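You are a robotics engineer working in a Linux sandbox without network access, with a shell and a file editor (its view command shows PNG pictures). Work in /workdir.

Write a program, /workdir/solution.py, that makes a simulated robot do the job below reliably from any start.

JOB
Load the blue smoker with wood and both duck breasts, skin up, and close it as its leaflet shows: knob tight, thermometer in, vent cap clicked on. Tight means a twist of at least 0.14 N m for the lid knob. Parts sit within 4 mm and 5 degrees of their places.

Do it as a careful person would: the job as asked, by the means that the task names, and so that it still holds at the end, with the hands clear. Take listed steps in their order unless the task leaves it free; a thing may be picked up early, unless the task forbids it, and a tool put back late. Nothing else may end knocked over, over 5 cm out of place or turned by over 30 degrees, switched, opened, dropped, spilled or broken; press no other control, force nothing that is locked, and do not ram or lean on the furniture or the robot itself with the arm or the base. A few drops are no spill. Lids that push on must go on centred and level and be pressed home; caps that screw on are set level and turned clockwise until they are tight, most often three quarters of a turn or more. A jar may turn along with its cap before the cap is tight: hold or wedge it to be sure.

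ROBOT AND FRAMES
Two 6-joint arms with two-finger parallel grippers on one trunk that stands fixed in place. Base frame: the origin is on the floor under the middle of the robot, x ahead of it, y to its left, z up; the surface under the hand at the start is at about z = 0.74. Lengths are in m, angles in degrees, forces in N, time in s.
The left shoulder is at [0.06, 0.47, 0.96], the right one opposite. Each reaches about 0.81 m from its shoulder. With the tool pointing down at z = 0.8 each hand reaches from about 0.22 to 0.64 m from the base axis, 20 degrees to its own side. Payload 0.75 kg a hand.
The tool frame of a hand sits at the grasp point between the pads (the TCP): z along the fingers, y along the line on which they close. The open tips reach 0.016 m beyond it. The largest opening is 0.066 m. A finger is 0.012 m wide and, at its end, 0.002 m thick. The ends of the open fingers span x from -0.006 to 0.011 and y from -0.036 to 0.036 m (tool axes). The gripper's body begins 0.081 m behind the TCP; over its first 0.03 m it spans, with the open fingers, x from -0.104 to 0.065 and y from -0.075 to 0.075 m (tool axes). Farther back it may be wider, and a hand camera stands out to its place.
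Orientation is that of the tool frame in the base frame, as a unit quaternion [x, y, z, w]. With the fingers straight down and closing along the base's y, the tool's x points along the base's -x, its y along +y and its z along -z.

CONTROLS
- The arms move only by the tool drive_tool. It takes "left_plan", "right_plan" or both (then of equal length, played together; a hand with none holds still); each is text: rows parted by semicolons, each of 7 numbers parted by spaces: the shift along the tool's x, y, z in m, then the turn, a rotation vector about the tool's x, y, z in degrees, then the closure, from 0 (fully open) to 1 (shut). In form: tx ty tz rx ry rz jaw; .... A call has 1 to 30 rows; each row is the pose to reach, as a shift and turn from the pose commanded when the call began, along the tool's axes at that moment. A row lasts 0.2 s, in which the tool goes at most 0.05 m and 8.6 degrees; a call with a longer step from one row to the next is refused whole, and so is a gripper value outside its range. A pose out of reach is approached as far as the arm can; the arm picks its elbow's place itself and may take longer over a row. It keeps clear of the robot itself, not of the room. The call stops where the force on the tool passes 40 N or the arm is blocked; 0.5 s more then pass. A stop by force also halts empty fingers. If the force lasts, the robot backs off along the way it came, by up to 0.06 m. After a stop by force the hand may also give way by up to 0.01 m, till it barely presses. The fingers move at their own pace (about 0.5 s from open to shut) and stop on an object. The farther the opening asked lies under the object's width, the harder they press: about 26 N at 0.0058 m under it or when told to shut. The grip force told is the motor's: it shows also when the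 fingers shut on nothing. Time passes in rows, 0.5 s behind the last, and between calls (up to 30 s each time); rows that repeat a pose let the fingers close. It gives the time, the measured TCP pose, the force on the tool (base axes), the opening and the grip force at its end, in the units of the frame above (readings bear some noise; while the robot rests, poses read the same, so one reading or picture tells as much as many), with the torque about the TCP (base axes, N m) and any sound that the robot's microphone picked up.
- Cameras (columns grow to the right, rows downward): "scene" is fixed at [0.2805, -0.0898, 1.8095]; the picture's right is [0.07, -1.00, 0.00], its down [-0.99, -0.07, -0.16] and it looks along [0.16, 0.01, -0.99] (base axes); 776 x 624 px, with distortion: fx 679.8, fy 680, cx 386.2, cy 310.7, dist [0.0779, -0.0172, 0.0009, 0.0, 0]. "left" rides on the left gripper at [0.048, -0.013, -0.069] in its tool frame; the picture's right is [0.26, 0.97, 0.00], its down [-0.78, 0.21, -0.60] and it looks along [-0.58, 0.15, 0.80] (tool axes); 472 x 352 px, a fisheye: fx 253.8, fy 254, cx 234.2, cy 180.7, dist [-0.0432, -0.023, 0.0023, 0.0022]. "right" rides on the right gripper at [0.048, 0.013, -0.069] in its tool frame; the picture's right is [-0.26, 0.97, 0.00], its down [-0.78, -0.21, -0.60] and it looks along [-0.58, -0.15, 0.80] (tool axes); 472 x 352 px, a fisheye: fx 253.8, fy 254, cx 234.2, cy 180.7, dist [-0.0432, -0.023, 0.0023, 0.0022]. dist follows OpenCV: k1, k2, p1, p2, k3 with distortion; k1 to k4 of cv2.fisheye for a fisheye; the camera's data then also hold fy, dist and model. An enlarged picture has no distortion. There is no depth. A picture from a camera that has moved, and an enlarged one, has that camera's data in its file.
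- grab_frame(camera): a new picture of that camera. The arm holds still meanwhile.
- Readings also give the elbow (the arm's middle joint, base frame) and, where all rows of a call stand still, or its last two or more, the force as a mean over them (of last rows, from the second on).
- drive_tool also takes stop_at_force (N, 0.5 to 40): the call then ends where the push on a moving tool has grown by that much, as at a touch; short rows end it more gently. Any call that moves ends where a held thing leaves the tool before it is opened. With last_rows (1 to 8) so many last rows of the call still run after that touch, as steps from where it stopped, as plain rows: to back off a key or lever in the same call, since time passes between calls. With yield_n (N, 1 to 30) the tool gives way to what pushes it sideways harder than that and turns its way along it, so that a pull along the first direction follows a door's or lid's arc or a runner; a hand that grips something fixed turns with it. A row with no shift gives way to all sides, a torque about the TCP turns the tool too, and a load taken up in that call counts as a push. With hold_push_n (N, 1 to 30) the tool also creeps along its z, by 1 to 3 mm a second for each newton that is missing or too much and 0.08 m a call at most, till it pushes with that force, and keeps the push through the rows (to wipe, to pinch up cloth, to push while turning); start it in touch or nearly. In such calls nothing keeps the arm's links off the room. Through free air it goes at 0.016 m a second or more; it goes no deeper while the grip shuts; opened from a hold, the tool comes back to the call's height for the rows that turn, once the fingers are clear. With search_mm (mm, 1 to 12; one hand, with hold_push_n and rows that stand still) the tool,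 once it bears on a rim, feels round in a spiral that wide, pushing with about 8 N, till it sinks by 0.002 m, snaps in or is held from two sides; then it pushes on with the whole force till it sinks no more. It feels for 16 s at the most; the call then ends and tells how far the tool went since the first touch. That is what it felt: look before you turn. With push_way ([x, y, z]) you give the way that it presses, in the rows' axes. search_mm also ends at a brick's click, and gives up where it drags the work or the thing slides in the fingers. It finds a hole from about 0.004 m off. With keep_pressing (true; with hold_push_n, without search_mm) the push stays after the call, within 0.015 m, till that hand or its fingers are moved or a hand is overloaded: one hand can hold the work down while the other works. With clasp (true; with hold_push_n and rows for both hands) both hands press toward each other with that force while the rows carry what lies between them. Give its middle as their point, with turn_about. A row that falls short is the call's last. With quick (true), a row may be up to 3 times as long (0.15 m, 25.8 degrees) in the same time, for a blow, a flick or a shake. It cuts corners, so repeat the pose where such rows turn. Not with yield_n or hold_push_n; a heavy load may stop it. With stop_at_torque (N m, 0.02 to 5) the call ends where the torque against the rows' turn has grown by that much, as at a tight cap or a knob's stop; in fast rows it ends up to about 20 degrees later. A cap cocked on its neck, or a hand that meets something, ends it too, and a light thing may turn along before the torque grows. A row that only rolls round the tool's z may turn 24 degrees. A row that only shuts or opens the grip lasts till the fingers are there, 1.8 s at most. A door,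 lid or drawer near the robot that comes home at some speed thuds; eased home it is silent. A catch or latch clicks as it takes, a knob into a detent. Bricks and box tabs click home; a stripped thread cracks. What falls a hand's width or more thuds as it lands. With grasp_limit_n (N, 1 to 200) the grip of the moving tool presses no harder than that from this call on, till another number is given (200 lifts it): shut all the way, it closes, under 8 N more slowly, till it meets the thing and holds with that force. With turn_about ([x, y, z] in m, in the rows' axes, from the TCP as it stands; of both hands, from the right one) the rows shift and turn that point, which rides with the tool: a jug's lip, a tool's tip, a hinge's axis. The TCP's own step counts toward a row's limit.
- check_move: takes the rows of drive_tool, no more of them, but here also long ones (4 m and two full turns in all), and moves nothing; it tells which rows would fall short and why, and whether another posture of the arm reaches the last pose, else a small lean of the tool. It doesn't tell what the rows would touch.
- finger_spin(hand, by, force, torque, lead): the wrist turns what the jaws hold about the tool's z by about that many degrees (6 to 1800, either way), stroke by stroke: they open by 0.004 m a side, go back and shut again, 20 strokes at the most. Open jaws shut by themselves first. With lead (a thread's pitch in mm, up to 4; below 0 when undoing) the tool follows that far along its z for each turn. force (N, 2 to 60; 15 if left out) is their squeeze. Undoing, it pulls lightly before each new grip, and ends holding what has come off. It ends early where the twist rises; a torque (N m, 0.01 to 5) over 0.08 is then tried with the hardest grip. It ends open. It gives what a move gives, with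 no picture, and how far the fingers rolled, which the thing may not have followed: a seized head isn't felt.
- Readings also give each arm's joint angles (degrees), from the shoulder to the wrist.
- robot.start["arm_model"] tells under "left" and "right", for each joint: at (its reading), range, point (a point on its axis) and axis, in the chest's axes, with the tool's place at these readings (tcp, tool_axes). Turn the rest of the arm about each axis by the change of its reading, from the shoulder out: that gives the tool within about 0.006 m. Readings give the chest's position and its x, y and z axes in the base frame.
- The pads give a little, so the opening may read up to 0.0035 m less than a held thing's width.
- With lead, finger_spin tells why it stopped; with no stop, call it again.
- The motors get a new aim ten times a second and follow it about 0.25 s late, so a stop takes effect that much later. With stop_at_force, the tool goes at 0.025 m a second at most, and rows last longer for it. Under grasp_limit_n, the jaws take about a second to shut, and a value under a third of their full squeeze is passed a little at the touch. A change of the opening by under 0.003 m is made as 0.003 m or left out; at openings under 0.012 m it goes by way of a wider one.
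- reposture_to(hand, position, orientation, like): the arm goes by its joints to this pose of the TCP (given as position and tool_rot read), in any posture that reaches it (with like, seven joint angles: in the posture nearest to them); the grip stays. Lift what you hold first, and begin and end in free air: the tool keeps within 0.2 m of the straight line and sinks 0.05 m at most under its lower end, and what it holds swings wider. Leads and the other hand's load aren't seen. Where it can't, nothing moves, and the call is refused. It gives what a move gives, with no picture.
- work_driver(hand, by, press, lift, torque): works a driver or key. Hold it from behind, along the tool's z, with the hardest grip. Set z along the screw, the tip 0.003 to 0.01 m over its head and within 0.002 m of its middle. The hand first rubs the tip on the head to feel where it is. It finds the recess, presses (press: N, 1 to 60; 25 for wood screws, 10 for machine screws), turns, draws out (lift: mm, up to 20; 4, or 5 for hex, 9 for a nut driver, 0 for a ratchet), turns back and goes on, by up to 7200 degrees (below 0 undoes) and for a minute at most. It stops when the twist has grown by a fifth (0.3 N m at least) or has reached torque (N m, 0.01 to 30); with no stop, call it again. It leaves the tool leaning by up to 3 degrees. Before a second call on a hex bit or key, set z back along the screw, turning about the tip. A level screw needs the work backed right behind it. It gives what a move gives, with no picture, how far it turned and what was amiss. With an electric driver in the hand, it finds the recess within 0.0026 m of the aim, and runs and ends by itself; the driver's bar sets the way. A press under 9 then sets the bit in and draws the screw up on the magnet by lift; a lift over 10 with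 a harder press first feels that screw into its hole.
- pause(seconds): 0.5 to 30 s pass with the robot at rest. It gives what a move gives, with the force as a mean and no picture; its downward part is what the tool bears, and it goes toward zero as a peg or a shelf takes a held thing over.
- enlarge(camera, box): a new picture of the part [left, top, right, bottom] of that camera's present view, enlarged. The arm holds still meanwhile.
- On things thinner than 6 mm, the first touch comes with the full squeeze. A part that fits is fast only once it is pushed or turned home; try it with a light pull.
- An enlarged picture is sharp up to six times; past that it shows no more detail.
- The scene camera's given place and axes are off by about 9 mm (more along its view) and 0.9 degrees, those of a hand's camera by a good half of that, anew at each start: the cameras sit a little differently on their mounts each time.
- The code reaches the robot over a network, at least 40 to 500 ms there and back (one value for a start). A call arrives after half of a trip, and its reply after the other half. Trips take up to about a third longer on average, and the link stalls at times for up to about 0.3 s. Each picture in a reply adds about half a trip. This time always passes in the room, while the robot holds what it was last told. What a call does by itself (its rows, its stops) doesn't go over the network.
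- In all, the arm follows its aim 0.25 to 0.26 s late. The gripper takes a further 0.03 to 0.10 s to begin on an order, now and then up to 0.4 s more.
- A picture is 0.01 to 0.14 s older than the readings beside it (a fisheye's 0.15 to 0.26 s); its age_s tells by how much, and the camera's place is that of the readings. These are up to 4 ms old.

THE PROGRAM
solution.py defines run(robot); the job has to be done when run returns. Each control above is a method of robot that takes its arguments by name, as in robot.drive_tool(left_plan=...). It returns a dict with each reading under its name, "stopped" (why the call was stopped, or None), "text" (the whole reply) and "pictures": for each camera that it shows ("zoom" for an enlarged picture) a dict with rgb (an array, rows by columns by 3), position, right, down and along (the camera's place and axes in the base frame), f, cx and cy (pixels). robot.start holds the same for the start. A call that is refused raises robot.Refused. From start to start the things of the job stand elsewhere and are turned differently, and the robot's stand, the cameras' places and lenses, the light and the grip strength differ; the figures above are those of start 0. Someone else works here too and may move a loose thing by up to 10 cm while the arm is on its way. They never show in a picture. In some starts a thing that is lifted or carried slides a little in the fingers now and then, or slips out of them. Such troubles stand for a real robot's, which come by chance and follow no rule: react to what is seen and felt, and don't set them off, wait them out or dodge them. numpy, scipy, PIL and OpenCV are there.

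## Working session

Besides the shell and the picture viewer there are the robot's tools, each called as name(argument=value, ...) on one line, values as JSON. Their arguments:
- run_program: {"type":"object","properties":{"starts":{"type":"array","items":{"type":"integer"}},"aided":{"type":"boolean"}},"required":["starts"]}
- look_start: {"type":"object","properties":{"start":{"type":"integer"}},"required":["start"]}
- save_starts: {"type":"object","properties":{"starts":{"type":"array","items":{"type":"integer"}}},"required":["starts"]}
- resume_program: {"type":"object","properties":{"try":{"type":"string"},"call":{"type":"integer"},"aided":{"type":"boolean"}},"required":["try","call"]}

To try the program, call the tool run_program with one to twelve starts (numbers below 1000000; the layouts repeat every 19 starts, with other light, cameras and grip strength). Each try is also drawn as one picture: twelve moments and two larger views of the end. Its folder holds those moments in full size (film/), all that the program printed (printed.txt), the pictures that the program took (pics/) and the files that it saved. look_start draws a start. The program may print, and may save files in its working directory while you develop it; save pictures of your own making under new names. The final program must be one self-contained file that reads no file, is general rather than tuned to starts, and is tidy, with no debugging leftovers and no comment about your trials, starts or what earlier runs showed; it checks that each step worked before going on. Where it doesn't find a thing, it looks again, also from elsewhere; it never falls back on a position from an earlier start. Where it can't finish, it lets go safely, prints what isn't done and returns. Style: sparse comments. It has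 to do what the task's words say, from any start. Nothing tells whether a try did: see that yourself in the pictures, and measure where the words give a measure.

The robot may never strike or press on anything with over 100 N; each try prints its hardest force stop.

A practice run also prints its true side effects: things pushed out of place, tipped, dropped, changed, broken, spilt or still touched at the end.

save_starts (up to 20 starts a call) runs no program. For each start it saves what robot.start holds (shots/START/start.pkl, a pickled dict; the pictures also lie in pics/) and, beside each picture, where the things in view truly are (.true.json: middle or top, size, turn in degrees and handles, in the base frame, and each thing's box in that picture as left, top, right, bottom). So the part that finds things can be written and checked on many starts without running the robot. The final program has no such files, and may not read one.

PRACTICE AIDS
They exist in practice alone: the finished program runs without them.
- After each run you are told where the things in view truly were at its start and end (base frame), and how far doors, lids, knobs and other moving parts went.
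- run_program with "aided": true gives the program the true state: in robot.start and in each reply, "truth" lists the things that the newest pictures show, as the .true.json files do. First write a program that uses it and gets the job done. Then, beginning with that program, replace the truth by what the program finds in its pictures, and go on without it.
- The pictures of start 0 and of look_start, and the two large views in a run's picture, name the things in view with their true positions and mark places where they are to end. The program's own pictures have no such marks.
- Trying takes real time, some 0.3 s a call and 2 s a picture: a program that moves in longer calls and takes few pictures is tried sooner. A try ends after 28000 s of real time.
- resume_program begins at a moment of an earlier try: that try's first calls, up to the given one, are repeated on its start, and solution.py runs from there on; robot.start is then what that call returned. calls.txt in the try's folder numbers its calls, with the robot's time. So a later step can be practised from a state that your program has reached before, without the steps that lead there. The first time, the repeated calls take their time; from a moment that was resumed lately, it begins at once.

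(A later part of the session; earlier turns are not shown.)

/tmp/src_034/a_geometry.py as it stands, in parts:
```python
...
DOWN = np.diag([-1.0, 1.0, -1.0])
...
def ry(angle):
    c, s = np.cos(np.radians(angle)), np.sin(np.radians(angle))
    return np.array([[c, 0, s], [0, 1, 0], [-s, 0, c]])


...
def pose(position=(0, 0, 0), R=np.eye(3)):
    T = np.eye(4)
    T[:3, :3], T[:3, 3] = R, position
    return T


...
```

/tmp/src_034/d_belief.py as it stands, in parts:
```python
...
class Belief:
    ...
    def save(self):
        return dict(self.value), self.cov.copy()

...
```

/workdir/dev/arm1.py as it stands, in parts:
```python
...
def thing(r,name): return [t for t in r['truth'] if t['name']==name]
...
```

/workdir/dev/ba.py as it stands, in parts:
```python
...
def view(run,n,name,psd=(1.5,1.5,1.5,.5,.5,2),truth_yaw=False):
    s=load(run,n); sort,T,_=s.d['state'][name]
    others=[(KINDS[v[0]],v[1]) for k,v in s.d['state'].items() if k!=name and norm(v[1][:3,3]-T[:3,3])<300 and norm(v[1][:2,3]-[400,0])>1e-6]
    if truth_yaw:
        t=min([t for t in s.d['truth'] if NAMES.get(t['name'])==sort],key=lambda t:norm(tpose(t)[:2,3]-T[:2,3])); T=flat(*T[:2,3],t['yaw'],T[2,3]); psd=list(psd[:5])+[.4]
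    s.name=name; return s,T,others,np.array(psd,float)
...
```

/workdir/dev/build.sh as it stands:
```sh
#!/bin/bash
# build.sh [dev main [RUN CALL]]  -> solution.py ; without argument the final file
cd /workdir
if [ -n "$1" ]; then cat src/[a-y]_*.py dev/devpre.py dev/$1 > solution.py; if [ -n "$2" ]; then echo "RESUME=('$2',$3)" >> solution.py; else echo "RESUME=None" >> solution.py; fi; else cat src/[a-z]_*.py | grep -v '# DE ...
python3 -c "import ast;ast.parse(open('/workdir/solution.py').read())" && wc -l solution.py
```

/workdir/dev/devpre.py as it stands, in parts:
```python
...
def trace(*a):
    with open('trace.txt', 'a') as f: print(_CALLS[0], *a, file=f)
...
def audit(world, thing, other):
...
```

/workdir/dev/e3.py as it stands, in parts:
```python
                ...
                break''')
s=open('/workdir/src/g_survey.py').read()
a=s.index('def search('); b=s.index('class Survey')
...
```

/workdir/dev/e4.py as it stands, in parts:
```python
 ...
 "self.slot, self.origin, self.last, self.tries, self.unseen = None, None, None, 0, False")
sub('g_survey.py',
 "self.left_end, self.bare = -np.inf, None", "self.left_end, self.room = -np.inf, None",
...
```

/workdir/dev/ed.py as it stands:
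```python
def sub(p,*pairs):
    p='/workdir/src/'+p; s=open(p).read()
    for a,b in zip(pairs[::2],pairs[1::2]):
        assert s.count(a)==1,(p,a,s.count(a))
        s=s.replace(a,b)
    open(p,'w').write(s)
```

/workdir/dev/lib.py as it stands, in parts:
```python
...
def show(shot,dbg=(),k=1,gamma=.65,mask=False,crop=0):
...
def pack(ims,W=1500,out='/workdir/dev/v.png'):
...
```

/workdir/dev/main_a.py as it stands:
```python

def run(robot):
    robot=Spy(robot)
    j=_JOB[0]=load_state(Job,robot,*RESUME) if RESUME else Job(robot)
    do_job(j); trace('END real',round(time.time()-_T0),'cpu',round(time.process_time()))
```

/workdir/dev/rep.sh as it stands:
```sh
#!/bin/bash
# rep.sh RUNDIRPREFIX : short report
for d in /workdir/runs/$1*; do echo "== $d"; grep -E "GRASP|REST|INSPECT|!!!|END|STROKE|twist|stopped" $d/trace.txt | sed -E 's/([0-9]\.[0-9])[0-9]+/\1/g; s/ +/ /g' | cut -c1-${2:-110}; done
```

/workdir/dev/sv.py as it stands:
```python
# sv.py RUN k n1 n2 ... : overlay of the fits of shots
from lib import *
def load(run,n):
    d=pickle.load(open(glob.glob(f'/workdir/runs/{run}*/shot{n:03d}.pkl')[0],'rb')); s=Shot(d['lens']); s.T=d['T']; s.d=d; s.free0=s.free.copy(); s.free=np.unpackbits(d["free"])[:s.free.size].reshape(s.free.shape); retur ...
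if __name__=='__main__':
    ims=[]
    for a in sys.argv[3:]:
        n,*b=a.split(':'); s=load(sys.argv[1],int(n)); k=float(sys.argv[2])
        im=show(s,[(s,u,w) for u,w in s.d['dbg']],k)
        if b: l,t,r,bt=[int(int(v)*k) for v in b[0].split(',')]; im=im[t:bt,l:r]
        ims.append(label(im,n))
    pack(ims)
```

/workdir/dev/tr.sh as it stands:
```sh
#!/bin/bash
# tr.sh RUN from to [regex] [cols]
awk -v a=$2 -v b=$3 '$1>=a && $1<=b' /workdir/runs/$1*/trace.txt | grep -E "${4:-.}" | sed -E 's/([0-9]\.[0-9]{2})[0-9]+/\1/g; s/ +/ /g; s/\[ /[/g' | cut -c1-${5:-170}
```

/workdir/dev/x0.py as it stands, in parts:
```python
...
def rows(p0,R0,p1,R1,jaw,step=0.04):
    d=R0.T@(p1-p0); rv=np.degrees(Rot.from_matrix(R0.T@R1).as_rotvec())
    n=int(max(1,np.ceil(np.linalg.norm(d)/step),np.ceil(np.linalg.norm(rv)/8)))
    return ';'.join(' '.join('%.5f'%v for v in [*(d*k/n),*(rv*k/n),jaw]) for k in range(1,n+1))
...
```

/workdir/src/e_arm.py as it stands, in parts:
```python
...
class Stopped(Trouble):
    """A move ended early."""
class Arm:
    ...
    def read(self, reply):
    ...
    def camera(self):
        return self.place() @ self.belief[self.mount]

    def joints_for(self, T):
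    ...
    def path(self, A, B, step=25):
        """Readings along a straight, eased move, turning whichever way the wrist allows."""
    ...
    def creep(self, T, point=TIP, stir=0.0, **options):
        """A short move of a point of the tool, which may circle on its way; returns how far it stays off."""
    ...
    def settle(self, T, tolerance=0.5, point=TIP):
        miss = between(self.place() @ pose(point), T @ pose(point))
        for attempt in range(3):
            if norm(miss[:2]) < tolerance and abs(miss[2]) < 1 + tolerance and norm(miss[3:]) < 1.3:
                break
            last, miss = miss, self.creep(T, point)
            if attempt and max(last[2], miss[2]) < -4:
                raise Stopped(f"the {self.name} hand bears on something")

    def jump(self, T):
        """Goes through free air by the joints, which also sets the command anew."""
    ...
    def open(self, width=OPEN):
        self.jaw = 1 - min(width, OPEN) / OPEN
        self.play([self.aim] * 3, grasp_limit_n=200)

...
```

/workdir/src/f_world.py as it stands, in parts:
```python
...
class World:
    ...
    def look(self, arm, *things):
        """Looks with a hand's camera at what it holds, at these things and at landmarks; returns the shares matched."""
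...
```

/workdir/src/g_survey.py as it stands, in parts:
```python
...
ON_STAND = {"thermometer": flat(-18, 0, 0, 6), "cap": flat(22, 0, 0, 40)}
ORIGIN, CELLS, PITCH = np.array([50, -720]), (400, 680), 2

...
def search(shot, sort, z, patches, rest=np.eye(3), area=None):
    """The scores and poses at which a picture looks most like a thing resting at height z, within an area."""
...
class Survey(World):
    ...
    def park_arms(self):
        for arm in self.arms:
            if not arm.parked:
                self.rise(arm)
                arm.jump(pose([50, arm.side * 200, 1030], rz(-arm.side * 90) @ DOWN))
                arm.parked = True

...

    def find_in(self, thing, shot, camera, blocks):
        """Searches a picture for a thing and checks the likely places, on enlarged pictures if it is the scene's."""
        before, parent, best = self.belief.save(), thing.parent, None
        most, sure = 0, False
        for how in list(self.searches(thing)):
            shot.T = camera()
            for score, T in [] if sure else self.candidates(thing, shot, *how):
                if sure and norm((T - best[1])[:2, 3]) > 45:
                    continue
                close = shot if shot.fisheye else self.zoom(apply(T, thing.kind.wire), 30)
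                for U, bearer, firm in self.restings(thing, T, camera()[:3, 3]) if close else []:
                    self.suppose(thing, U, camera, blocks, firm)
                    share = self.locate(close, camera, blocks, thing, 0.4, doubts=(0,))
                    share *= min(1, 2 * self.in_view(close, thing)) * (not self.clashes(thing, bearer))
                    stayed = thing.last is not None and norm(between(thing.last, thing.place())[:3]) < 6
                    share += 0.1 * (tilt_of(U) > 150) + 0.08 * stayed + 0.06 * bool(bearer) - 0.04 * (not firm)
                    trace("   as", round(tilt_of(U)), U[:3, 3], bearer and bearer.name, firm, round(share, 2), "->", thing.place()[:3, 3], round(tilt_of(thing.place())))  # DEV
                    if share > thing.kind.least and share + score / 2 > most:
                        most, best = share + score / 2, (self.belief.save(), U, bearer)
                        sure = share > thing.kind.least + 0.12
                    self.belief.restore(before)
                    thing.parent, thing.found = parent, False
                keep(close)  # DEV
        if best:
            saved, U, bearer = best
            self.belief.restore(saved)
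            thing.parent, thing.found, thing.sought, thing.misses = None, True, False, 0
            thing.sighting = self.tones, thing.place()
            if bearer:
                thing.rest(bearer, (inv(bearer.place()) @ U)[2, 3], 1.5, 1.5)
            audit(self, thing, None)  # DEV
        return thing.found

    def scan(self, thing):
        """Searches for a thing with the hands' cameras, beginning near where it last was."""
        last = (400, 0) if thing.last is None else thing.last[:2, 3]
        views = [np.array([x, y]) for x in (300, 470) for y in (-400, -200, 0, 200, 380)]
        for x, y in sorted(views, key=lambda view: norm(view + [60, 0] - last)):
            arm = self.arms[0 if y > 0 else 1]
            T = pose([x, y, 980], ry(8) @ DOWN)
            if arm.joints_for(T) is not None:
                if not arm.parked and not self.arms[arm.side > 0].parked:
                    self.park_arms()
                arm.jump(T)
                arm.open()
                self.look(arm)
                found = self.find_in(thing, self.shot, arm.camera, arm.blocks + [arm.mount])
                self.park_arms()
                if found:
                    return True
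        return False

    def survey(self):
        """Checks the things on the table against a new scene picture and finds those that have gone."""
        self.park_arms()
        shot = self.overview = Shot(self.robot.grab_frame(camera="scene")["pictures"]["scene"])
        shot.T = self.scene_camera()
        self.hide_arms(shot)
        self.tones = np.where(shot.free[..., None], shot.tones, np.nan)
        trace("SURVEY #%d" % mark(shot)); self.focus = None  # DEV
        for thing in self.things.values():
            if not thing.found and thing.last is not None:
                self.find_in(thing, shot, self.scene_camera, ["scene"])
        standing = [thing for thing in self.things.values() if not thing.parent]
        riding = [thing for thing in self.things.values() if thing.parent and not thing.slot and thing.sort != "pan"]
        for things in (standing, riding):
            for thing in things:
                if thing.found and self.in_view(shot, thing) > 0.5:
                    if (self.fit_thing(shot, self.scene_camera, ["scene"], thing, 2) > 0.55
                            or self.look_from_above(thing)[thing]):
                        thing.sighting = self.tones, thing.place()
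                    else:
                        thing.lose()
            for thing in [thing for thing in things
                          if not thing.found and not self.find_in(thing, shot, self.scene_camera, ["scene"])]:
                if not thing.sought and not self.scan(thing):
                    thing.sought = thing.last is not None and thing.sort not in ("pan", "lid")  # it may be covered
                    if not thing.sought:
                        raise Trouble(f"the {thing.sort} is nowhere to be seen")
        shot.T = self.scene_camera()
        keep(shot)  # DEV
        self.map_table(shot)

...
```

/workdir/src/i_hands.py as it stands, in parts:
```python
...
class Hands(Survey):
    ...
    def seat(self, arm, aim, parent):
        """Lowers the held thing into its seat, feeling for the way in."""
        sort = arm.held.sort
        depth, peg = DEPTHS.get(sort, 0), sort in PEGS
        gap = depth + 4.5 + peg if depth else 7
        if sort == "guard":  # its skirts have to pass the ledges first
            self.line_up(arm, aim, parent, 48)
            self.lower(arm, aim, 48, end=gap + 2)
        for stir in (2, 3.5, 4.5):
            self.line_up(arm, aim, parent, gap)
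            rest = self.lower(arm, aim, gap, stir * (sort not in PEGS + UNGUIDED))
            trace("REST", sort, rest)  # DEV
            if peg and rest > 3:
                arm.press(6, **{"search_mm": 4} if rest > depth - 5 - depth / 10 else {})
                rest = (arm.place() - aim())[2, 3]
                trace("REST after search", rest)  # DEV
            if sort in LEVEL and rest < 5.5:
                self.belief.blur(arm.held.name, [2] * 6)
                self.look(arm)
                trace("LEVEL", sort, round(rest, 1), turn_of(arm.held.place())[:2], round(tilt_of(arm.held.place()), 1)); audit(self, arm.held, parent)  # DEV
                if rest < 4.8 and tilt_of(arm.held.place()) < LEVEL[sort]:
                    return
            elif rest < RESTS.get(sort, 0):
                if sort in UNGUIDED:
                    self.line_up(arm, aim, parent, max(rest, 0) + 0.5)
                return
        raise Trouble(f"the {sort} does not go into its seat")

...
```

```bash
cd /workdir/dev; ./tr.sh 035_start35 55 57 "FIND|as |zoom|!!!" 150 | head; ./tr.sh 035_start35 8 9 "zoom|fit" 150; ./tr.sh 035_start32 243 250 "FIND|as |zoom|!!!" 150 | head -30; cat > /tmp/t.py <<'EOF'
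import sys; sys.path.insert(0,'/workdir/dev')
from lib import *
from sv import load
a=load('035_start35',1); b=load('035_start35',7); c=load('035_start32',76)
print(a.T[:3,3],c.T[:3,3])
pack([show(a,[],.9,mask=False),show(b,[(b,u,w) for u,w in b.d['dbg']],.8),show(c,[],.9)])
EOF
python3 /tmp/t.py
```

```text
55 FIND board None [(0.2, array([616., -320.]), 0), (0.2, array([706., -400.]), 0), (0.2, array([718., -456.]), 0), (0.19, array([490., -322.]), 0)]
55 as 0 [616. -320. 740.] None True 0.55 -> [615.1 -318.3 740. ] 0
55 as 0 [706. -400. 740.] None True 0.0 -> [706. -400. 740.] 0
55 as 0 [718. -456. 740.] None True 0.0 -> [718. -456. 740.] 0
55 as 0 [490. -322. 740.] None True 0.58 -> [480.3 -318.9 740. ] 0
56 !!! there is no room for the grid
8 zoom #6
8 fit grid ok 0.77 239 [2.4 -1.1 -1.5 0.2 -0. -0. ] sd [8. 8. 2.1 0.2 0.2 3.3]
8 fit grid ok 0.78 241 [14.4 -1.6 -1.5 0.2 -0. -0. ] sd [8. 8. 2.1 0.2 0.2 3.3]
8 fit grid ok 0.77 239 [-9.6 -0.7 -1.5 0.2 -0. -0. ] sd [8. 8. 2.1 0.2 0.2 3.3]
9 zoom #7
9 fit board ok 0.53 76 [-2.6 -0.8 0.9 0. 0. 0.6] sd [10. 10. 1.7 0.2 0.2 2.9]
243 zoom #92
243 as 90 [242.6 -311.7 782.5] None False 0.52 -> [245.4 -311.9 783.4] 76
244 zoom #93
244 as 90 [408.7 55.8 756. ] None True 0.0 -> [408.7 55.8 756. ] 90
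245 zoom #94
245 as 90 [397.5 63.7 756. ] None False 0.64 -> [396.3 57.4 754.6] 82
246 zoom #95
246 as 90 [410.7 53.8 754. ] None True 0.0 -> [410.7 53.8 754. ] 90
247 zoom #96
247 as 90 [244.6 -474. 780.5] None False -0.04 -> [244.6 -474. 780.5] 90
248 zoom #97
248 as 90 [398.5 63.7 754. ] None False -0.04 -> [398.5 63.7 754. ] 90
249 zoom #98
249 as 90 [244.6 -474. 782.5] None False -0.04 -> [244.6 -474. 782.5] 90
250 zoom #99
250 !!! no hand can bring the block
[ 107.1   215.01 1726.86] [ -92.72 -100.61 2093.17]
```

View /workdir/dev/v.png

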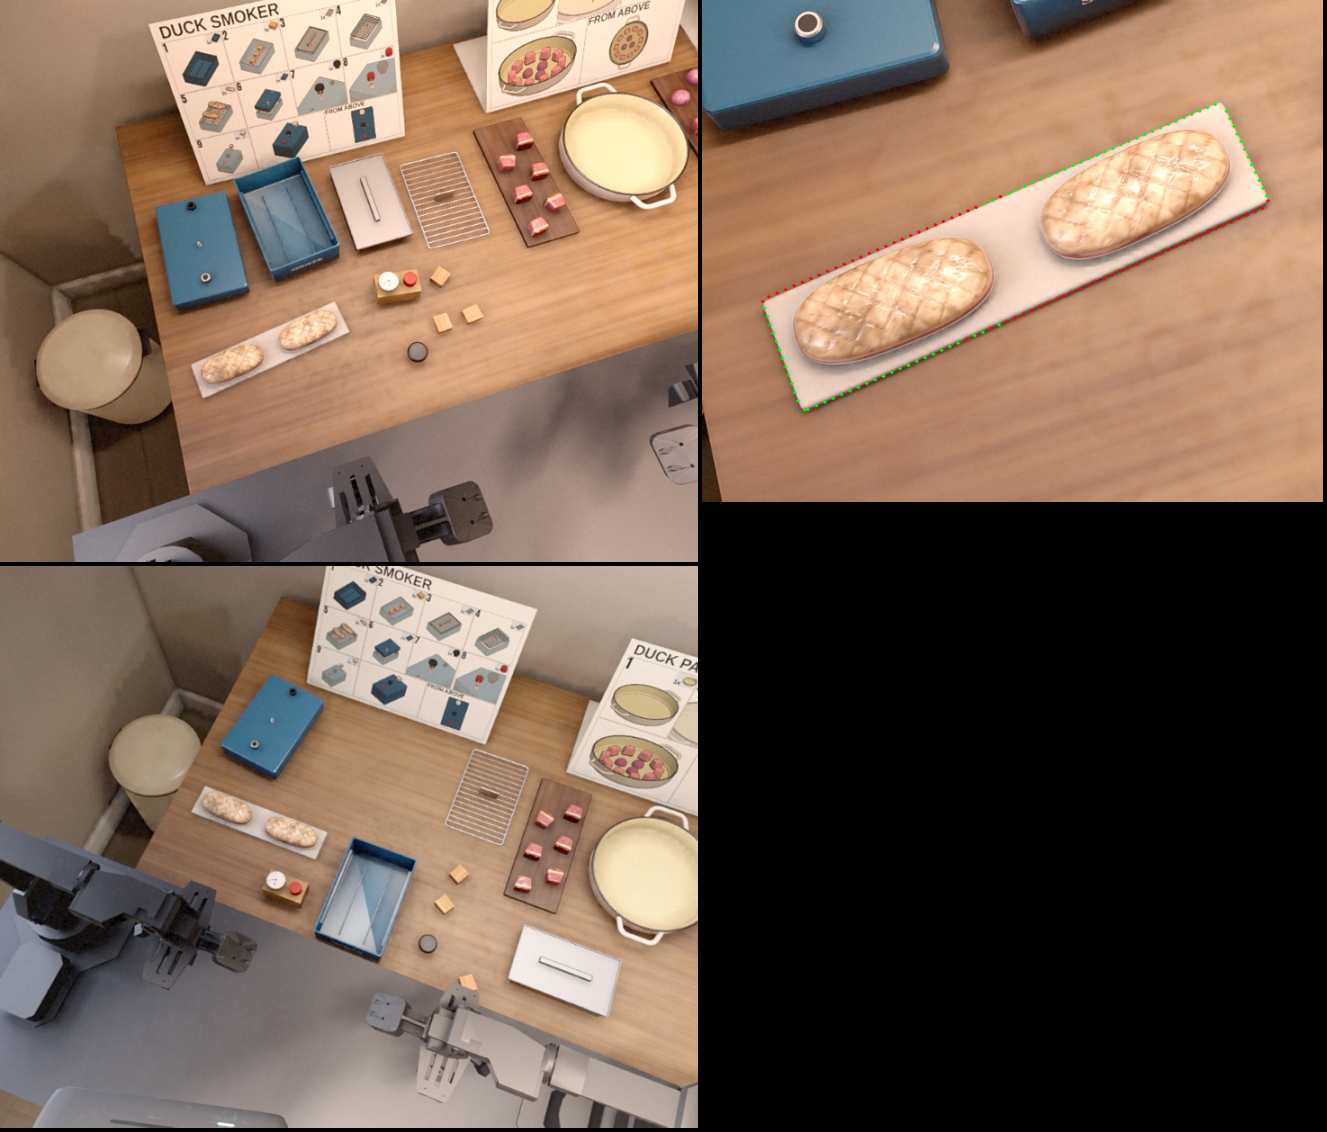

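```bash
cd /workdir/dev; cat > fs.py <<'EOF'
import re,glob,sys,numpy as np
from collections import defaultdict
num=lambda s:[float(x) for x in re.findall(r'-?\d+\.?\d*',s)]
T=defaultdict(list);F=defaultdict(list)
for f in sorted(sum((glob.glob(f'/workdir/runs/{p}*/trace.txt') for p in sys.argv[1:]),[])):
    cur=None;rows=[];off=np.zeros(2);fish=False;name=None
    def flush(true):
        for r in rows:
            ok=true is not None and np.hypot(*(r['p']-true))<9
            (T if ok else F)[r['sort']].append(r)
        rows.clear()
    for l in open(f):
        w=l.split()
        if len(w)<2: continue
        if w[1]=='look': fish=True
        if w[1] in('zoom','SURVEY'): fish=False
        if w[1]=='FIND':
            n=re.match(r'\d+ FIND (.*?) (None|area|on_board)',l).group(1)
            if n!=name: flush(None)
            name=n; c=[num(x) for x in re.findall(r'\((0\.\d+, array\(\[.*?\]\), \d+)\)',l)]
        elif w[1]=='as' and c:
            m=re.match(r'\d+\s+as (\d+) \[(.*?)\] (.*?) (True|False) (\S+) -> \[(.*?)\]',l)
            p0=np.array(num(m.group(2))[:2]); k=min(c,key=lambda k:np.hypot(*(k[1:3]-p0)))
            rows.append(dict(run=f.split('/')[3],call=w[0],sort=name.split()[0],tilt=int(m.group(1)),firm=m.group(4)=='True',share=float(m.group(5)),score=k[0],p=np.array(num(m.group(6))[:2]),fish=fish))
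        elif w[1]=='AUDIT' and rows and ' '.join(w[2:]).startswith(name):
            e=np.array(num(re.search(r'err \[(.*?)\]',l).group(1))[:2]); best=max(rows,key=lambda r:r['share']+r['score']/2)
            flush(best['p'] if np.hypot(*e)<45 else None)
        elif w[1] in('GRASP','SURVEY'): flush(None)
for s in T:
    d={}
    for r in T[s]:
        k=(r['run'],round(r['p'][0]/25),round(r['p'][1]/25)); 
        if k not in d or r['share']>d[k]['share']: d[k]=r
    t=sorted(d.values(),key=lambda r:r['share']+r['score']/2); fl=sorted(F[s],key=lambda r:-(r['share']+r['score']/2)*(r['share']>.3))
    fm=lambda r:'%.2f/%.2f%s%s%s'%(r['share'],r['score'],'' if r['firm'] else 'n','t'*(r['tilt']>45),'h'*r['fish'])
    print(s,len(t),'TRUE low:',*map(fm,t[:6]),'median',fm(t[len(t)//2]),'\n     FALSE high:',*[fm(r)+'@'+r['run'][:3]+'_'+r['run'][9:] for r in fl[:7] if r['share']>.3])
EOF
python3 fs.py 029 03
```

```text
Traceback (most recent call last):
  File "/workdir/dev/fs.py", line 18, in <module>
    n=re.match(r'\d+ FIND (.*?) (None|area|on_board)',l).group(1)
      ^^^^^^^^^^^^^^^^^^^^^^^^^^^^^^^^^^^^^^^^^^^^^^^^^^^^^^^^
AttributeError: 'NoneType' object has no attribute 'group'
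```

```bash
cd /workdir/dev; sed -i "s/n=re.match(r'\\\\d+ FIND (.\*?) (None|area|on_board)',l).group(1)/n=re.match(r'\\\\d+ FIND ([a-z]+( \\\\d\\\\b(?! ?\\\\.))?)',l).group(1)/" fs.py; grep -n "FIND (" fs.py; python3 fs.py 029 03
```

```text
18:            n=re.match(r'\d+ FIND ([a-z]+( \d\b(?! ?\.))?)',l).group(1)
lid 22 TRUE low: 0.88/0.37h 0.80/0.54 0.80/0.54 0.71/0.73n 0.71/0.73n 0.76/0.69 median 0.87/0.71 
     FALSE high:
pan 20 TRUE low: 0.68/0.59 0.66/0.64 0.69/0.60 0.72/0.59 0.71/0.69 0.73/0.68 median 0.76/0.69 
     FALSE high: 0.61/0.72n@034_38 0.59/0.75n@033_29 0.47/0.84@034_38 0.47/0.84@034_38 0.42/0.75n@033_29 0.43/0.72n@034_38 0.46/0.62@034_38
guard 22 TRUE low: 0.61/0.78n 0.65/0.78 0.70/0.76 0.76/0.70n 0.76/0.76 0.78/0.75 median 0.89/0.77 
     FALSE high: 0.66/0.70n@032_21 0.52/0.77n@034_32 0.39/0.24n@034_32 0.38/0.25n@034_32 0.37/0.25n@034_32
grid 20 TRUE low: 0.61/0.49n 0.63/0.49n 0.59/0.67 0.65/0.67 0.65/0.70 0.68/0.66 median 0.76/0.71 
     FALSE high:
duck 33 TRUE low: 0.46/0.66 0.60/0.47h 0.56/0.59 0.57/0.59 0.58/0.59 0.57/0.65 median 0.68/0.64 
     FALSE high: 0.60/0.60@032_33 0.58/0.61@032_33 0.56/0.65@034_30 0.58/0.59@032_28 0.50/0.68@034_27 0.49/0.68@034_27 0.64/0.22n@032_20
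knob 20 TRUE low: 0.66/0.68 0.72/0.71t 0.80/0.67 0.83/0.67 0.85/0.69 0.85/0.70 median 0.90/0.74 
     FALSE high: 0.55/0.75t@032_33 0.40/0.73t@032_28
block 60 TRUE low: 0.41/0.53t 0.62/0.62t 0.63/0.62 0.70/0.61 0.77/0.50 0.79/0.50 median 0.87/0.55 
     FALSE high: 0.87/0.37nt@034_32 0.73/0.63t@035_34 0.75/0.56t@032_28 0.74/0.56t@032_28 0.70/0.61@032_33 0.71/0.59t@034_27 0.67/0.61@032_33
stand 5 TRUE low: 0.75/0.64 0.87/0.59 0.92/0.57 0.95/0.57 0.96/0.57 median 0.92/0.57 
     FALSE high: 0.93/0.62@032_33 0.94/0.54@032_21 0.94/0.54@033_29 0.91/0.60@035_32 0.93/0.54@033_25 0.95/0.50@034_27 0.93/0.53@032_28
cap 4 TRUE low: 0.00/0.57t 0.75/0.59t 0.81/0.76th 1.06/0.85 median 0.81/0.76th 
     FALSE high: 0.70/0.76h@032_33 0.64/0.40th@032_21 0.67/0.30h@032_21 0.64/0.32th@032_21 0.60/0.40th@032_21 0.64/0.28h@032_21 0.63/0.30h@032_21
board 4 TRUE low: 0.58/0.69 0.68/0.70 0.97/0.74 0.98/0.75 median 0.97/0.74 
     FALSE high: 0.96/0.75@034_30 0.96/0.75@035_30 0.97/0.70@032_20 0.97/0.70@033_20 0.98/0.66@033_29 0.87/0.82@034_38 0.87/0.81@035_38
thermometer 4 TRUE low: 0.58/0.54nth 0.62/0.50th 0.72/0.53th 0.81/0.59nth median 0.72/0.53th 
     FALSE high: 0.74/0.55nth@032_33 0.70/0.56nth@032_33 0.70/0.55nth@032_33 0.69/0.56nth@032_33 0.69/0.56nth@032_33 0.69/0.56nth@032_33 0.69/0.55nth@032_33
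```

```bash
cd /workdir/dev; cat > /tmp/e2.py <<'EOF'
import sys; sys.path.insert(0,'/workdir/dev')
from ed import sub
s=open('/workdir/src/g_survey.py').read()
a=s.index('    def scan(self, thing):'); b=s.index('    def survey(self):')
sub('g_survey.py',
s[a:b],'''    def look_for(self, thing, view=None, bar=SURE):
        """Searches for a thing from a view, which is an arm and its pose, or else with the scene camera."""
        if view is None:
            return self.find_in(thing, self.overview, self.scene_camera, ["scene"], bar)
        arm, T = view
        arm.jump(T)
        arm.open()
        self.look(arm)
        merit = self.find_in(thing, self.shot, arm.camera, arm.blocks + [arm.mount], bar)
        self.park_arms()
        return merit

    def scan(self, thing):
        """Searches from many views, the nearest first; if none leaves no doubt, it takes the best."""
        last = (400, 0) if thing.last is None else thing.last[:2, 3]
        views = [(self.arms[y <= 0], pose([x, y, 980], ry(8) @ DOWN))
                 for x in (200, 320, 470) for y in (-400, -200, 0, 200, 380)]
        views = sorted([(arm, T) for arm, T in views if arm.joints_for(T) is not None],
                       key=lambda view: norm(view[1][:2, 3] + [60, 0] - last)) + [None]
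        merits = []
        while not thing.found and len(merits) < len(views):
            merits.append(self.look_for(thing, views[len(merits)]))
        if not thing.found and max(merits) > LIKELY:
            self.look_for(thing, views[np.argmax(merits)], LIKELY)
        return thing.found

''',
'''    def find_in(self, thing, shot, camera, blocks):
        """Searches a picture for a thing and checks the likely places, on enlarged pictures if it is the scene's."""
''','''    def find_in(self, thing, shot, camera, blocks, bar):
        """Searches a picture for a thing and checks the likely places, on enlarged pictures if it is the scene's.

        Returns the merit of the best place, which is taken if that passes the bar.
        """
''',
'''                    if share > thing.kind.least and share + score / 2 > most:
                        most, best = share + score / 2, (self.belief.save(), U, bearer)
                        sure = share > thing.kind.least + 0.12
''','''                    share -= thing.kind.least
                    if share > -0.1 and share + score / 2 > most:
                        most, best = share + score / 2, (self.belief.save(), U, bearer)
                        sure = share > 0.12 and most > SURE
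''',
'''        if best:
            saved''','''        if most > bar:
            saved''',
'''            audit(self, thing, None)  # DEV
        return thing.found
''','''            audit(self, thing, None)  # DEV
        trace("MERIT", thing.name, round(most, 2), bar)  # DEV
        return most
''',
'ORIGIN, CELLS, PITCH =','SURE, LIKELY = 0.33, 0.2  # merits of a place found for a thing\nORIGIN, CELLS, PITCH =',
'''                self.find_in(thing, shot, self.scene_camera, ["scene"])
        standing = [thing for thing in self.things.values() if not thing.parent]
        riding = [thing for thing in self.things.values() if thing.parent and not thing.slot and thing.sort != "pan"]
''','''                self.look_for(thing)
        standing = [thing for thing in self.things.values() if not thing.parent and thing.sort != "duck"]
        riding = [thing for thing in self.things.values() if not (thing in standing or thing.slot or thing.sort == "pan")]
''',
'''            for thing in [thing for thing in things
                          if not thing.found and not self.find_in(thing, shot, self.scene_camera, ["scene"])]:
''','''            for thing in [thing for thing in things if not thing.found and self.look_for(thing) <= SURE]:
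''',
'pose([50, arm.side * 200, 1030]','pose([20, arm.side * 200, 1030]')
sub('e_arm.py',
'''        for attempt in range(3):
            if norm(miss[:2]) < tolerance and abs(miss[2]) < 1 + tolerance and norm(miss[3:]) < 1.3:
                break
            last, miss = miss, self.creep(T, point)
            if attempt and max(last[2], miss[2]) < -4:
                raise Stopped(f"the {self.name} hand bears on something")
''','''        blocked = 0
        for _ in range(3):
            if norm(miss[:2]) < tolerance and abs(miss[2]) < 1 + tolerance and norm(miss[3:]) < 1.3:
                break
            miss = self.creep(T, point)
            blocked += miss[2] < -4
        if blocked == 3:
            raise Stopped(f"the {self.name} hand bears on something")
''')
EOF
python3 /tmp/e2.py && ./build.sh main_a.py; for r in 38 30 34; do ./rep.sh 035_start$r 100 | grep -E "INSPECT|!!!|REST" | awk '{$1="";printf "%s |", $0}' | sed 's/INSPECT/I/g; s/REST/R/g'; echo; echo; done; grep -h LEVEL ../runs/035*/trace.txt; grep -hA1 INSPECT ../runs/035*/trace.txt | grep AUDIT | sed -E 's/ +/ /g; s/tilt est.*true rel/rel/' | cut -c1-100
```

```text
2239 solution.py
 R block 1.1 | I block 2 0.9 [-0.4 56.7 3.3] 0.9 0.2 | R block 1.4 | I block 1 0.8 [-0.2 1.1 3.4] 1.1 0.1 | I block 2 0.9 [-0.5 56.7 3.4] 0.9 0.6 | R block 0.1 | I block 1 0.8 [-0.2 1. 3.4] 1.1 0.7 | I block 2 0.9 [-0.5 56.7 3.4] 0.9 0.4 | I block 3 0.7 [ -0.3 -55.9 3.3] 0.3 0.0 | R guard 0.4 | I guard 0.9 [-0.4 0.3 3.4] 0.5 0.1 | R grid 7.4 | R grid 1.3 | I grid 0.5 [-1.4 0.7 46.6] 1.5 0.1 | R duck -1.1 | I duck 1 0.5 [-0.2 46.6 49.5] 0.2 0.2 | R duck -1.2 | I duck 1 0.5 [-0.3 46.6 49.5] 0.3 0.3 | I duck 2 0.5 [ -1.5 -47.7 49.5] 1.9 0.1 | R lid -0.2 | R knob 0.7 | I knob 0.7 [ 0.1 -0. 43.9] 0.1 0.0 | I knob 0.9 [ 0.4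 -0. 40. ] 0.4 0.0 | R cap -1.5 | I cap 1.0 [ 0.4 -70.1 41.5] 0.4 0.0 | I cap 1.0 [ 0.1 -69.9 40. ] 0.2 0.0 | R thermometer -0.6 | I thermometer 0.9 [ 0.2 83.2 14. ] 0.2 0.0 | I thermometer 0.9 [ 0.3 83.2 13.9] 0.3 0.0 | I thermometer 0.8 [ 0.3 83.4 13.9] 0.3 0.0 |

 R block 0.9 | I block 1 0.6 [ 1.6 55.3 3.3] 1.7 0.2 | R block 1.8 | I block 1 0.6 [ 1.4 55.4 3.4] 1.5 0.1 | I block 2 0.5 [-0.7 1. 3.4] 1.2 0.6 | R block -0.1 | I block 1 0.6 [ 1.5 55.5 3.4] 1.6 0.1 | I block 2 0.5 [-0.7 -0. 3.4] 0.7 1.5 | I block 3 0.7 [ 1.1 -56.2 3.3] 1.1 0.5 | R guard 0.4 | I guard 0.9 [0.4 0.2 3.5] 0.5 0.3 | R grid 1.0 | I grid 0.5 [-1.4 1.1 46.6] 1.7 0.0 | R duck -0.3 | I duck 2 0.6 [-1. 45.8 49.5] 1.3 0.0 | R duck -0.3 | I duck 1 0.4 [ 0. -47. 49.5] 0.4 0.2 | I duck 2 0.6 [-1.2 45.7 49.5] 1.5 0.1 | R lid -0.2 | R knob -0.4 | I knob 0.9 [ 0.2 0. 43.9] 0.2 0.0 | I knob 0.9 [ 0.1 0. 40. ] 0.1 0.0 | R cap -1.2 | I cap 1.0 [ -0.1 -69.8 41.5] 0.3 0.0 | I cap 1.0 [ -0. -69.9 40. ] 0.2 0.0 | R thermometer -0.0 | I thermometer 0.9 [-0.2 83.1 14. ] 0.3 0.0 | I thermometer 0.9 [-0.2 83.1 14. ] 0.3 0.0 | I thermometer 0.9 [-0.3 83.1 14. ] 0.3 0.0 |

 !!! the block is not where it was | R block 2.0 | I block 2 0.7 [-1.6 53.5 3.3] 2.9 1.7 | I block 2 0.7 [-0.2 54. 3.3] 2.0 0.5 | R block 0.7 | I block 2 0.6 [-0.2 53.9 3.5] 2.1 0.5 | I block 3 0.5 [1. 0.5 3.4] 1.1 0.3 | R block 2.3 | I block 1 0.7 [ -0.1 -56.5 3.3] 0.5 0.3 | I block 2 0.7 [-0.1 54. 3.6] 2.0 0.4 | I block 3 0.6 [1.2 1.6 3.4] 2.1 1.2 | R guard -0.0 | I guard 0.8 [-0.9 -0.8 3.4] 1.2 0.1 | R grid 14.2 | R grid 14.0 | R grid 1.1 | I grid 0.5 [-0.1 -0. 46.5] 0.1 0.2 | R duck 0.1 | I duck 2 0.7 [-0.4 46.4 49.5] 0.4 0.3 | R duck -0.9 | I duck 1 0.5 [ 0.6 -47. 49.5] 0.7 0.1 | I duck 2 0.7 [-0.5 46.5 49.5] 0.5 0.4 | R lid -0.0 | R knob 5.8 | R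 after search -1.1 | I knob 0.9 [-0.3 0.1 44. ] 0.3 0.0 | I knob 0.9 [-0.2 0.1 40. ] 0.3 0.0 | R cap -1.7 | I cap 0.9 [ 0.2 -70.1 41.5] 0.2 0.0 | I cap 0.9 [ 0.2 -69.9 40. ] 0.3 0.0 | R thermometer -1.3 | I thermometer 0.9 [ 0. 83.2 14. ] 0.1 0.0 | I thermometer 0.9 [ 0. 83.3 14. ] 0.0 0.0 |

427 LEVEL grid 1.0 [0.1 0.2] 0.2
564 LEVEL lid -0.2 [-0.3 -0.4] 0.5
563 LEVEL grid 1.2 [-0.2 -0.1] 0.2
699 LEVEL lid -0.0 [-0.6  0.5] 0.7
437 LEVEL grid 1.4 [-0.5  0.5] 0.7
575 LEVEL lid -0.3 [-0.4  0.7] 0.7
253 AUDIT block 1 vs pan err [ 0.3 -1.4 -0.2] yaw -0.2 rel [ 1. 55. 3.5] yaw -180.0
287 AUDIT block 1 vs pan err [ 0.4 -1.3 -0.2] yaw 0.1 rel [ 1. 55. 3.5] yaw -180.0
287 AUDIT block 2 vs pan err [ 1. 0.7 -0.1] yaw -0.4 rel [0. 0. 3.5] yaw 1.0
327 AUDIT block 1 vs pan err [ 0.4 -1.4 -0.2] yaw -0.1 rel [ 1. 55. 3.5] yaw -180.0
327 AUDIT block 2 vs pan err [-0.1 0.7 -0.1] yaw 0.5 rel [0. 0. 3.5] yaw 1.0
327 AUDIT block 3 vs pan err [ 0.7 0.7 -0.1] yaw -0.5 rel [ 1. -57. 3.5] yaw 0.0
396 AUDIT guard vs pan err [ 1.2 -0.4 -0. ] yaw 0.3 rel [-0. -1. 3.5] yaw 0.0
435 AUDIT grid vs pan err [1.2 0.5 0.6] yaw -0.0 rel [-1. 0. 46.] yaw -180.0
476 AUDIT duck 2 vs pan err [-0.1 -0.8 -0.7] yaw 1.0 rel [-1.2 46. 50. ] yaw -1.0
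532 AUDIT duck 1 vs pan err [ 1.1 -0.1 -0.3] yaw 0.2 rel [ -0.8 -48. 50. ] yaw 0.0
532 AUDIT duck 2 vs pan err [ 0.8 -0.6 -0.7] yaw 0.9 rel [-1.2 45. 50. ] yaw -1.0
604 AUDIT knob vs lid err [ 0.1 -0.1 -0.1] yaw -73.7 rel [ 0. 0. 44.] yaw 119.0
658 AUDIT knob vs lid err [ 0.1 -0.2 -0. ] yaw -20.0 rel [ 0. 0. 40.] yaw -160.0
688 AUDIT cap vs lid err [0.3 0.5 0.3] yaw 0.0 rel [ -0. -70. 41.5] yaw -135.0
710 AUDIT cap vs lid err [ 0.3 0.6 -0.2] yaw -1.0 rel [ -0. -70. 40.5] yaw -134.0
746 AUDIT thermometer vs lid err [ 0.2 -0.7 0. ] yaw 0.2 rel [ 0.4 83. 13.5] yaw 0.0
783 AUDIT thermometer vs lid err [ 0.2 -0.7 0. ] yaw 0.1 rel [ 0.4 83. 13.5] yaw 0.0
798 AUDIT thermometer vs lid err [ 0.2 -0.7 0. ] yaw 0.0 rel [ 0.4 83. 13.5] yaw 0.0
350 AUDIT block 2 vs pan err [ 0.5 -0.7 -0.4] yaw -0.7 rel [-2. 53. 3.5] yaw 179.0
385 AUDIT block 2 vs pan err [-0.1 -0.1 -0.4] yaw -0.5 rel [ 0. 54. 3.5] yaw -180.0
430 AUDIT block 2 vs pan err [-0.1 -0. -0.3] yaw -0.5 rel [ 0. 54. 3.5] yaw -180.0
430 AUDIT block 3 vs pan err [-0.5 0. -0.1] yaw 1.3 rel [1. 1. 3.5] yaw -1.0
463 AUDIT block 1 vs pan err [ 0.4 -0.7 0.1] yaw 1.3 rel [ -1. -57. 3.5] yaw 179.0
463 AUDIT block 2 vs pan err [-0.1 -0.1 -0.1] yaw -0.4 rel [ 0. 54. 3.5] yaw -180.0
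463 AUDIT block 3 vs pan err [ 0.5 -0.3 -0.1] yaw -0.2 rel [1. 1. 3.5] yaw -1.0
514 AUDIT guard vs pan err [ 0.2 -0.1 -0.1] yaw -0.1 rel [-1. -1. 3.5] yaw 0.0
572 AUDIT grid vs pan err [0.1 0.2 0.5] yaw 0.2 rel [ 0. 0. 46.] yaw 0.0
619 AUDIT duck 2 vs pan err [-0.4 0.4 -0.7] yaw 0.3 rel [ 0. 47. 50.] yaw 0.0
663 AUDIT duck 1 vs pan err [ 0.2 0.5 -0.2] yaw 0.1 rel [ 1. -47. 50.] yaw 0.0
663 AUDIT duck 2 vs pan err [-0.3 0.5 -0.7] yaw 0.4 rel [ 0. 47. 50.] yaw 0.0
739 AUDIT knob vs lid err [ 0.1 0.3 -0. ] yaw 34.2 rel [ 0. 0. 44.] yaw -34.0
783 AUDIT knob vs lid err [ 0.1 0.2 -0. ] yaw 28.9 rel [ 0. 0. 40.] yaw -29.0
820 AUDIT cap vs lid err [ 1. -0.6 0. ] yaw -0.8 rel [ -1. -71. 41.5] yaw -134.0
838 AUDIT cap vs lid err [ 0.1 -0.7 -0.5] yaw -1.0 rel [ -1. -70. 40.5] yaw -134.0
877 AUDIT thermometer vs lid err [ 0.2 -0.6 0.4] yaw 1.2 rel [ 0. 83. 13.5] yaw -1.0
907 AUDIT thermometer vs lid err [ 0.3 -0.7 0.5] yaw 1.2 rel [ 0. 83. 13.5] yaw -1.0
248 AUDIT block 2 vs pan err [-0.3 -1.2 -0.3] yaw -0.8 rel [-1. 57. 3.5] yaw -179.0
294 AUDIT block 1 vs pan err [ 0.1 0.1 -0.1] yaw -0.9 rel [0. 1. 3.5] yaw 1.0
294 AUDIT block 2 vs pan err [-0.3 -1.1 -0.2] yaw -0.4 rel [-1. 57. 3.5] yaw -179.0
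329 AUDIT block 1 vs pan err [ 0. 0.2 -0.1] yaw -0.3 rel [0. 1. 3.5] yaw 1.0
329 AUDIT block 2 vs pan err [-0.3 -1.1 -0.2] yaw -0.6 rel [-1. 57. 3.5] yaw -179.0
329 AUDIT block 3 vs pan err [ 0. 0.8 -0. ] yaw -1.0 rel [ -0. -56. 3.5] yaw 1.0
386 AUDIT guard vs pan err [ 0.3 -0.6 -0.1] yaw 0.1 rel [-1. 0. 3.5] yaw 0.0
446 AUDIT grid vs pan err [-0.3 0.4 0.6] yaw 0.1 rel [-1. 1. 46.] yaw -180.0
493 AUDIT duck 1 vs pan err [-0.3 -0.2 -0.7] yaw -0.8 rel [ 0. 47. 50.] yaw 1.0
546 AUDIT duck 1 vs pan err [-0.3 -0.2 -0.7] yaw -0.7 rel [ 0. 47. 50.] yaw 1.0
546 AUDIT duck 2 vs pan err [-0.6 -0. -0.4] yaw -0.1 rel [ -2. -47. 50.] yaw 0.0
621 AUDIT knob vs lid err [ 0. -0.1 -0.1] yaw 81.2 rel [ 0. 0. 44.] yaw 144.0
670 AUDIT knob vs lid err [ 0. -0.5 -0. ] yaw -48.0 rel [ 0. 0. 40.] yaw -132.0
709 AUDIT cap vs lid err [-0.1 0.7 0.1] yaw -0.9 rel [ -0. -70. 41.5] yaw -179.0
728 AUDIT cap vs lid err [ 0.2 1. -0.4] yaw -0.9 rel [ -0. -70. 40.5] yaw -179.0
771 AUDIT thermometer vs lid err [ 0.2 -1.1 0.2] yaw -0.1 rel [ 0. 83. 13.5] yaw 0.0
809 AUDIT thermometer vs lid err [ 0.2 -1.1 0.2] yaw -0.1 rel [ 0. 83. 13.5] yaw 0.0
824 AUDIT thermometer vs lid err [ 0.4 -1.1 0.1] yaw -0.1 rel [ 0. 83. 13.5] yaw 0.0
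```

```bash
cd /workdir/dev; ./tr.sh 035_start34 525 565 "AUDIT|stirred|REST|fit (grid|pan)" 140 | sed -E 's/ sd \[.*//' | head -70
```

```text
525 fit grid ok 0.85 161 [-0. 0.3 0.2 -0. -0. 0. ]
525 fit grid ok 0.57 115 [-0.2 0.2 0.3 -0. -0. 0. ]
525 fit grid ok 0.62 115 [-0.1 0.2 0.2 0. 0. -0. ]
525 AUDIT grid vs world err [-0.6 -2. 0.3] yaw -0.1 tilt est 0.0 true 0 
528 fit grid ok 0.91 147 [0.4 -0.1 0.4 -0.2 -2.4 -0.3]
533 fit grid BAD 0.13 22 [0.1 0. -0.3 -0.2 -0.2 -0. ]
533 fit grid ok 0.7 119 [0.1 -0.3 -4.8 -0.6 0. -0.1]
533 fit grid ok 0.66 115 [0.1 -0.3 -4.8 -0.6 0.1 -0.1]
533 fit grid ok 0.66 116 [0.1 -0.3 -4.8 -0.6 0.1 -0.1]
533 fit pan ok 0.47 26 [-0.3 0.1 -0.1 -0. 0. 0. ]
533 AUDIT grid vs pan err [0.2 -0.4 1. ] yaw 0.0 tilt est 0.8 true 1 true rel [-1. 2. 71.] yaw 0.0
534 fit grid BAD 0.5 32 [0.3 -0.1 -0. 0. -0.1 0.6]
534 fit pan BAD 0.8 125 [0.1 0. 0.4 -0. 0. 0. ]
534 AUDIT grid vs pan err [0.2 -0.4 1. ] yaw 0.0 tilt est 0.8 true 1 true rel [-1. 2. 71.] yaw 0.0
536 fit grid ok 0.55 102 [-0. 0.1 -0.5 0.1 0.2 -0.1]
536 fit pan ok 0.76 37 [-0.2 -0.4 0. 0. 0. 0. ]
536 AUDIT grid vs pan err [0.7 -0.5 0.8] yaw -0.2 tilt est 0.4 true 0 true rel [-1. 0. 65.] yaw 0.0
537 fit grid ok 0.52 44 [0.3 0.4 0.4 0. -0. 0.2]
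537 fit pan BAD 0.81 144 [0.1 0.1 0.2 -0. 0. 0. ]
537 AUDIT grid vs pan err [0.9 -0.1 1. ] yaw -0.0 tilt est 0.4 true 0 true rel [-1. 0. 65.] yaw 0.0
540 fit grid ok 0.6 106 [-0.1 -0.5 -0.3 -0.1 0.1 0.1]
540 fit pan ok 0.79 46 [-0. -0. 0.1 0. 0. -0. ]
540 AUDIT grid vs pan err [0.3 -0.3 -0.1] yaw 0.2 tilt est 0.4 true 0 true rel [0. 0. 66.] yaw 0.0
541 fit grid ok 0.57 41 [0.3 0.1 0.3 0. 0. -0.1]
541 fit pan BAD 0.89 154 [0.1 -0. 0. 0. 0. 0. ]
541 AUDIT grid vs pan err [0.6 -0.2 0. ] yaw 0.1 tilt est 0.5 true 0 true rel [0. 0. 66.] yaw 0.0
543 stirred to 9.0 miss [-1.6 -2.2 -5.2 -0.3 0. 0. ]
543 REST grid 14.24
546 fit grid ok 0.33 58 [-0.2 -0.3 -0.1 -0.1 0. 0.1]
546 fit grid ok 0.55 102 [-0.3 1.2 -3.3 3.9 -0. -0. ]
546 fit grid ok 0.55 102 [-0.3 1.2 -3.5 4.3 -0.1 -0. ]
546 fit grid ok 0.55 102 [-0.3 1.2 -3.6 4.4 -0.1 -0. ]
546 fit pan ok 0.47 36 [-0. 0. 0. 0. 0. -0.]
546 AUDIT grid vs pan err [0.6 0.2 1.6] yaw -0.2 tilt est 4.0 true 5 true rel [-0. -1. 62.] yaw 0.0
547 fit grid ok 0.6 47 [-0. -0.3 0.4 0.1 -0.1 0.1]
547 fit pan BAD 0.77 126 [0.1 -0. 0. -0. 0. 0.1]
547 AUDIT grid vs pan err [0.5 -0. 1.7] yaw -0.2 tilt est 4.1 true 5 true rel [-0. -1. 62.] yaw 0.0
551 fit grid ok 0.59 112 [0. 0.3 -0.2 0.5 -0.1 -0. ]
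551 fit pan ok 0.76 33 [0. 0.2 0.1 0. -0. -0. ]
551 AUDIT grid vs pan err [0.7 0.1 0.7] yaw -0.2 tilt est 1.5 true 2 true rel [-0. -1. 66.] yaw 0.0
552 fit grid ok 0.55 42 [0.1 0.1 0. 0. -0. 0. ]
552 fit pan BAD 0.77 123 [0.1 -0. 0.1 0. 0. 0. ]
552 AUDIT grid vs pan err [0.7 0.2 0.8] yaw -0.2 tilt est 1.5 true 2 true rel [-0. -1. 66.] yaw 0.0
554 stirred to 9.0 miss [-2.2 -5.3 -5.1 -1.7 0.9 0.1]
554 REST grid 14.09
556 fit grid ok 0.56 102 [-0.3 -0.1 -0.2 0.2 0.2 0. ]
556 fit pan ok 0.78 43 [-0.1 -0.2 -0. -0. 0. 0. ]
556 AUDIT grid vs pan err [0.9 -0. 1. ] yaw 0.2 tilt est 0.3 true 1 true rel [-0. -1. 65.] yaw 0.0
557 fit grid ok 0.69 33 [0.2 0.5 0. -0. 0. -0.1]
557 fit pan BAD 0.74 118 [0.1 -0. 0.1 0. 0. 0. ]
557 AUDIT grid vs pan err [1.1 0.4 1.1] yaw 0.1 tilt est 0.3 true 1 true rel [-0. -1. 65.] yaw 0.0
559 stirred to 9.0 miss [-2. -1.2 -1.9 0.2 -0.1 -0. ]
562 REST grid 1.15
563 fit grid ok 0.59 113 [0.2 -0.2 -0.9 0.7 -0.9 -0.1]
563 fit pan ok 0.77 105 [0.3 -0.5 0.4 0. -0.1 -0. ]
563 AUDIT grid vs pan err [0.2 0.5 0.4] yaw 0.3 tilt est 0.2 true 0 true rel [0. 0. 46.] yaw 0.0
```

```bash
cd /workdir/dev; sed -i 's/for stir in (2, 3.5, 4.5):/for stir in (2, 3.5, 2.5, 4.5, 3):/' ../src/i_hands.py; ./build.sh main_a.py
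```

```text
2239 solution.py
```

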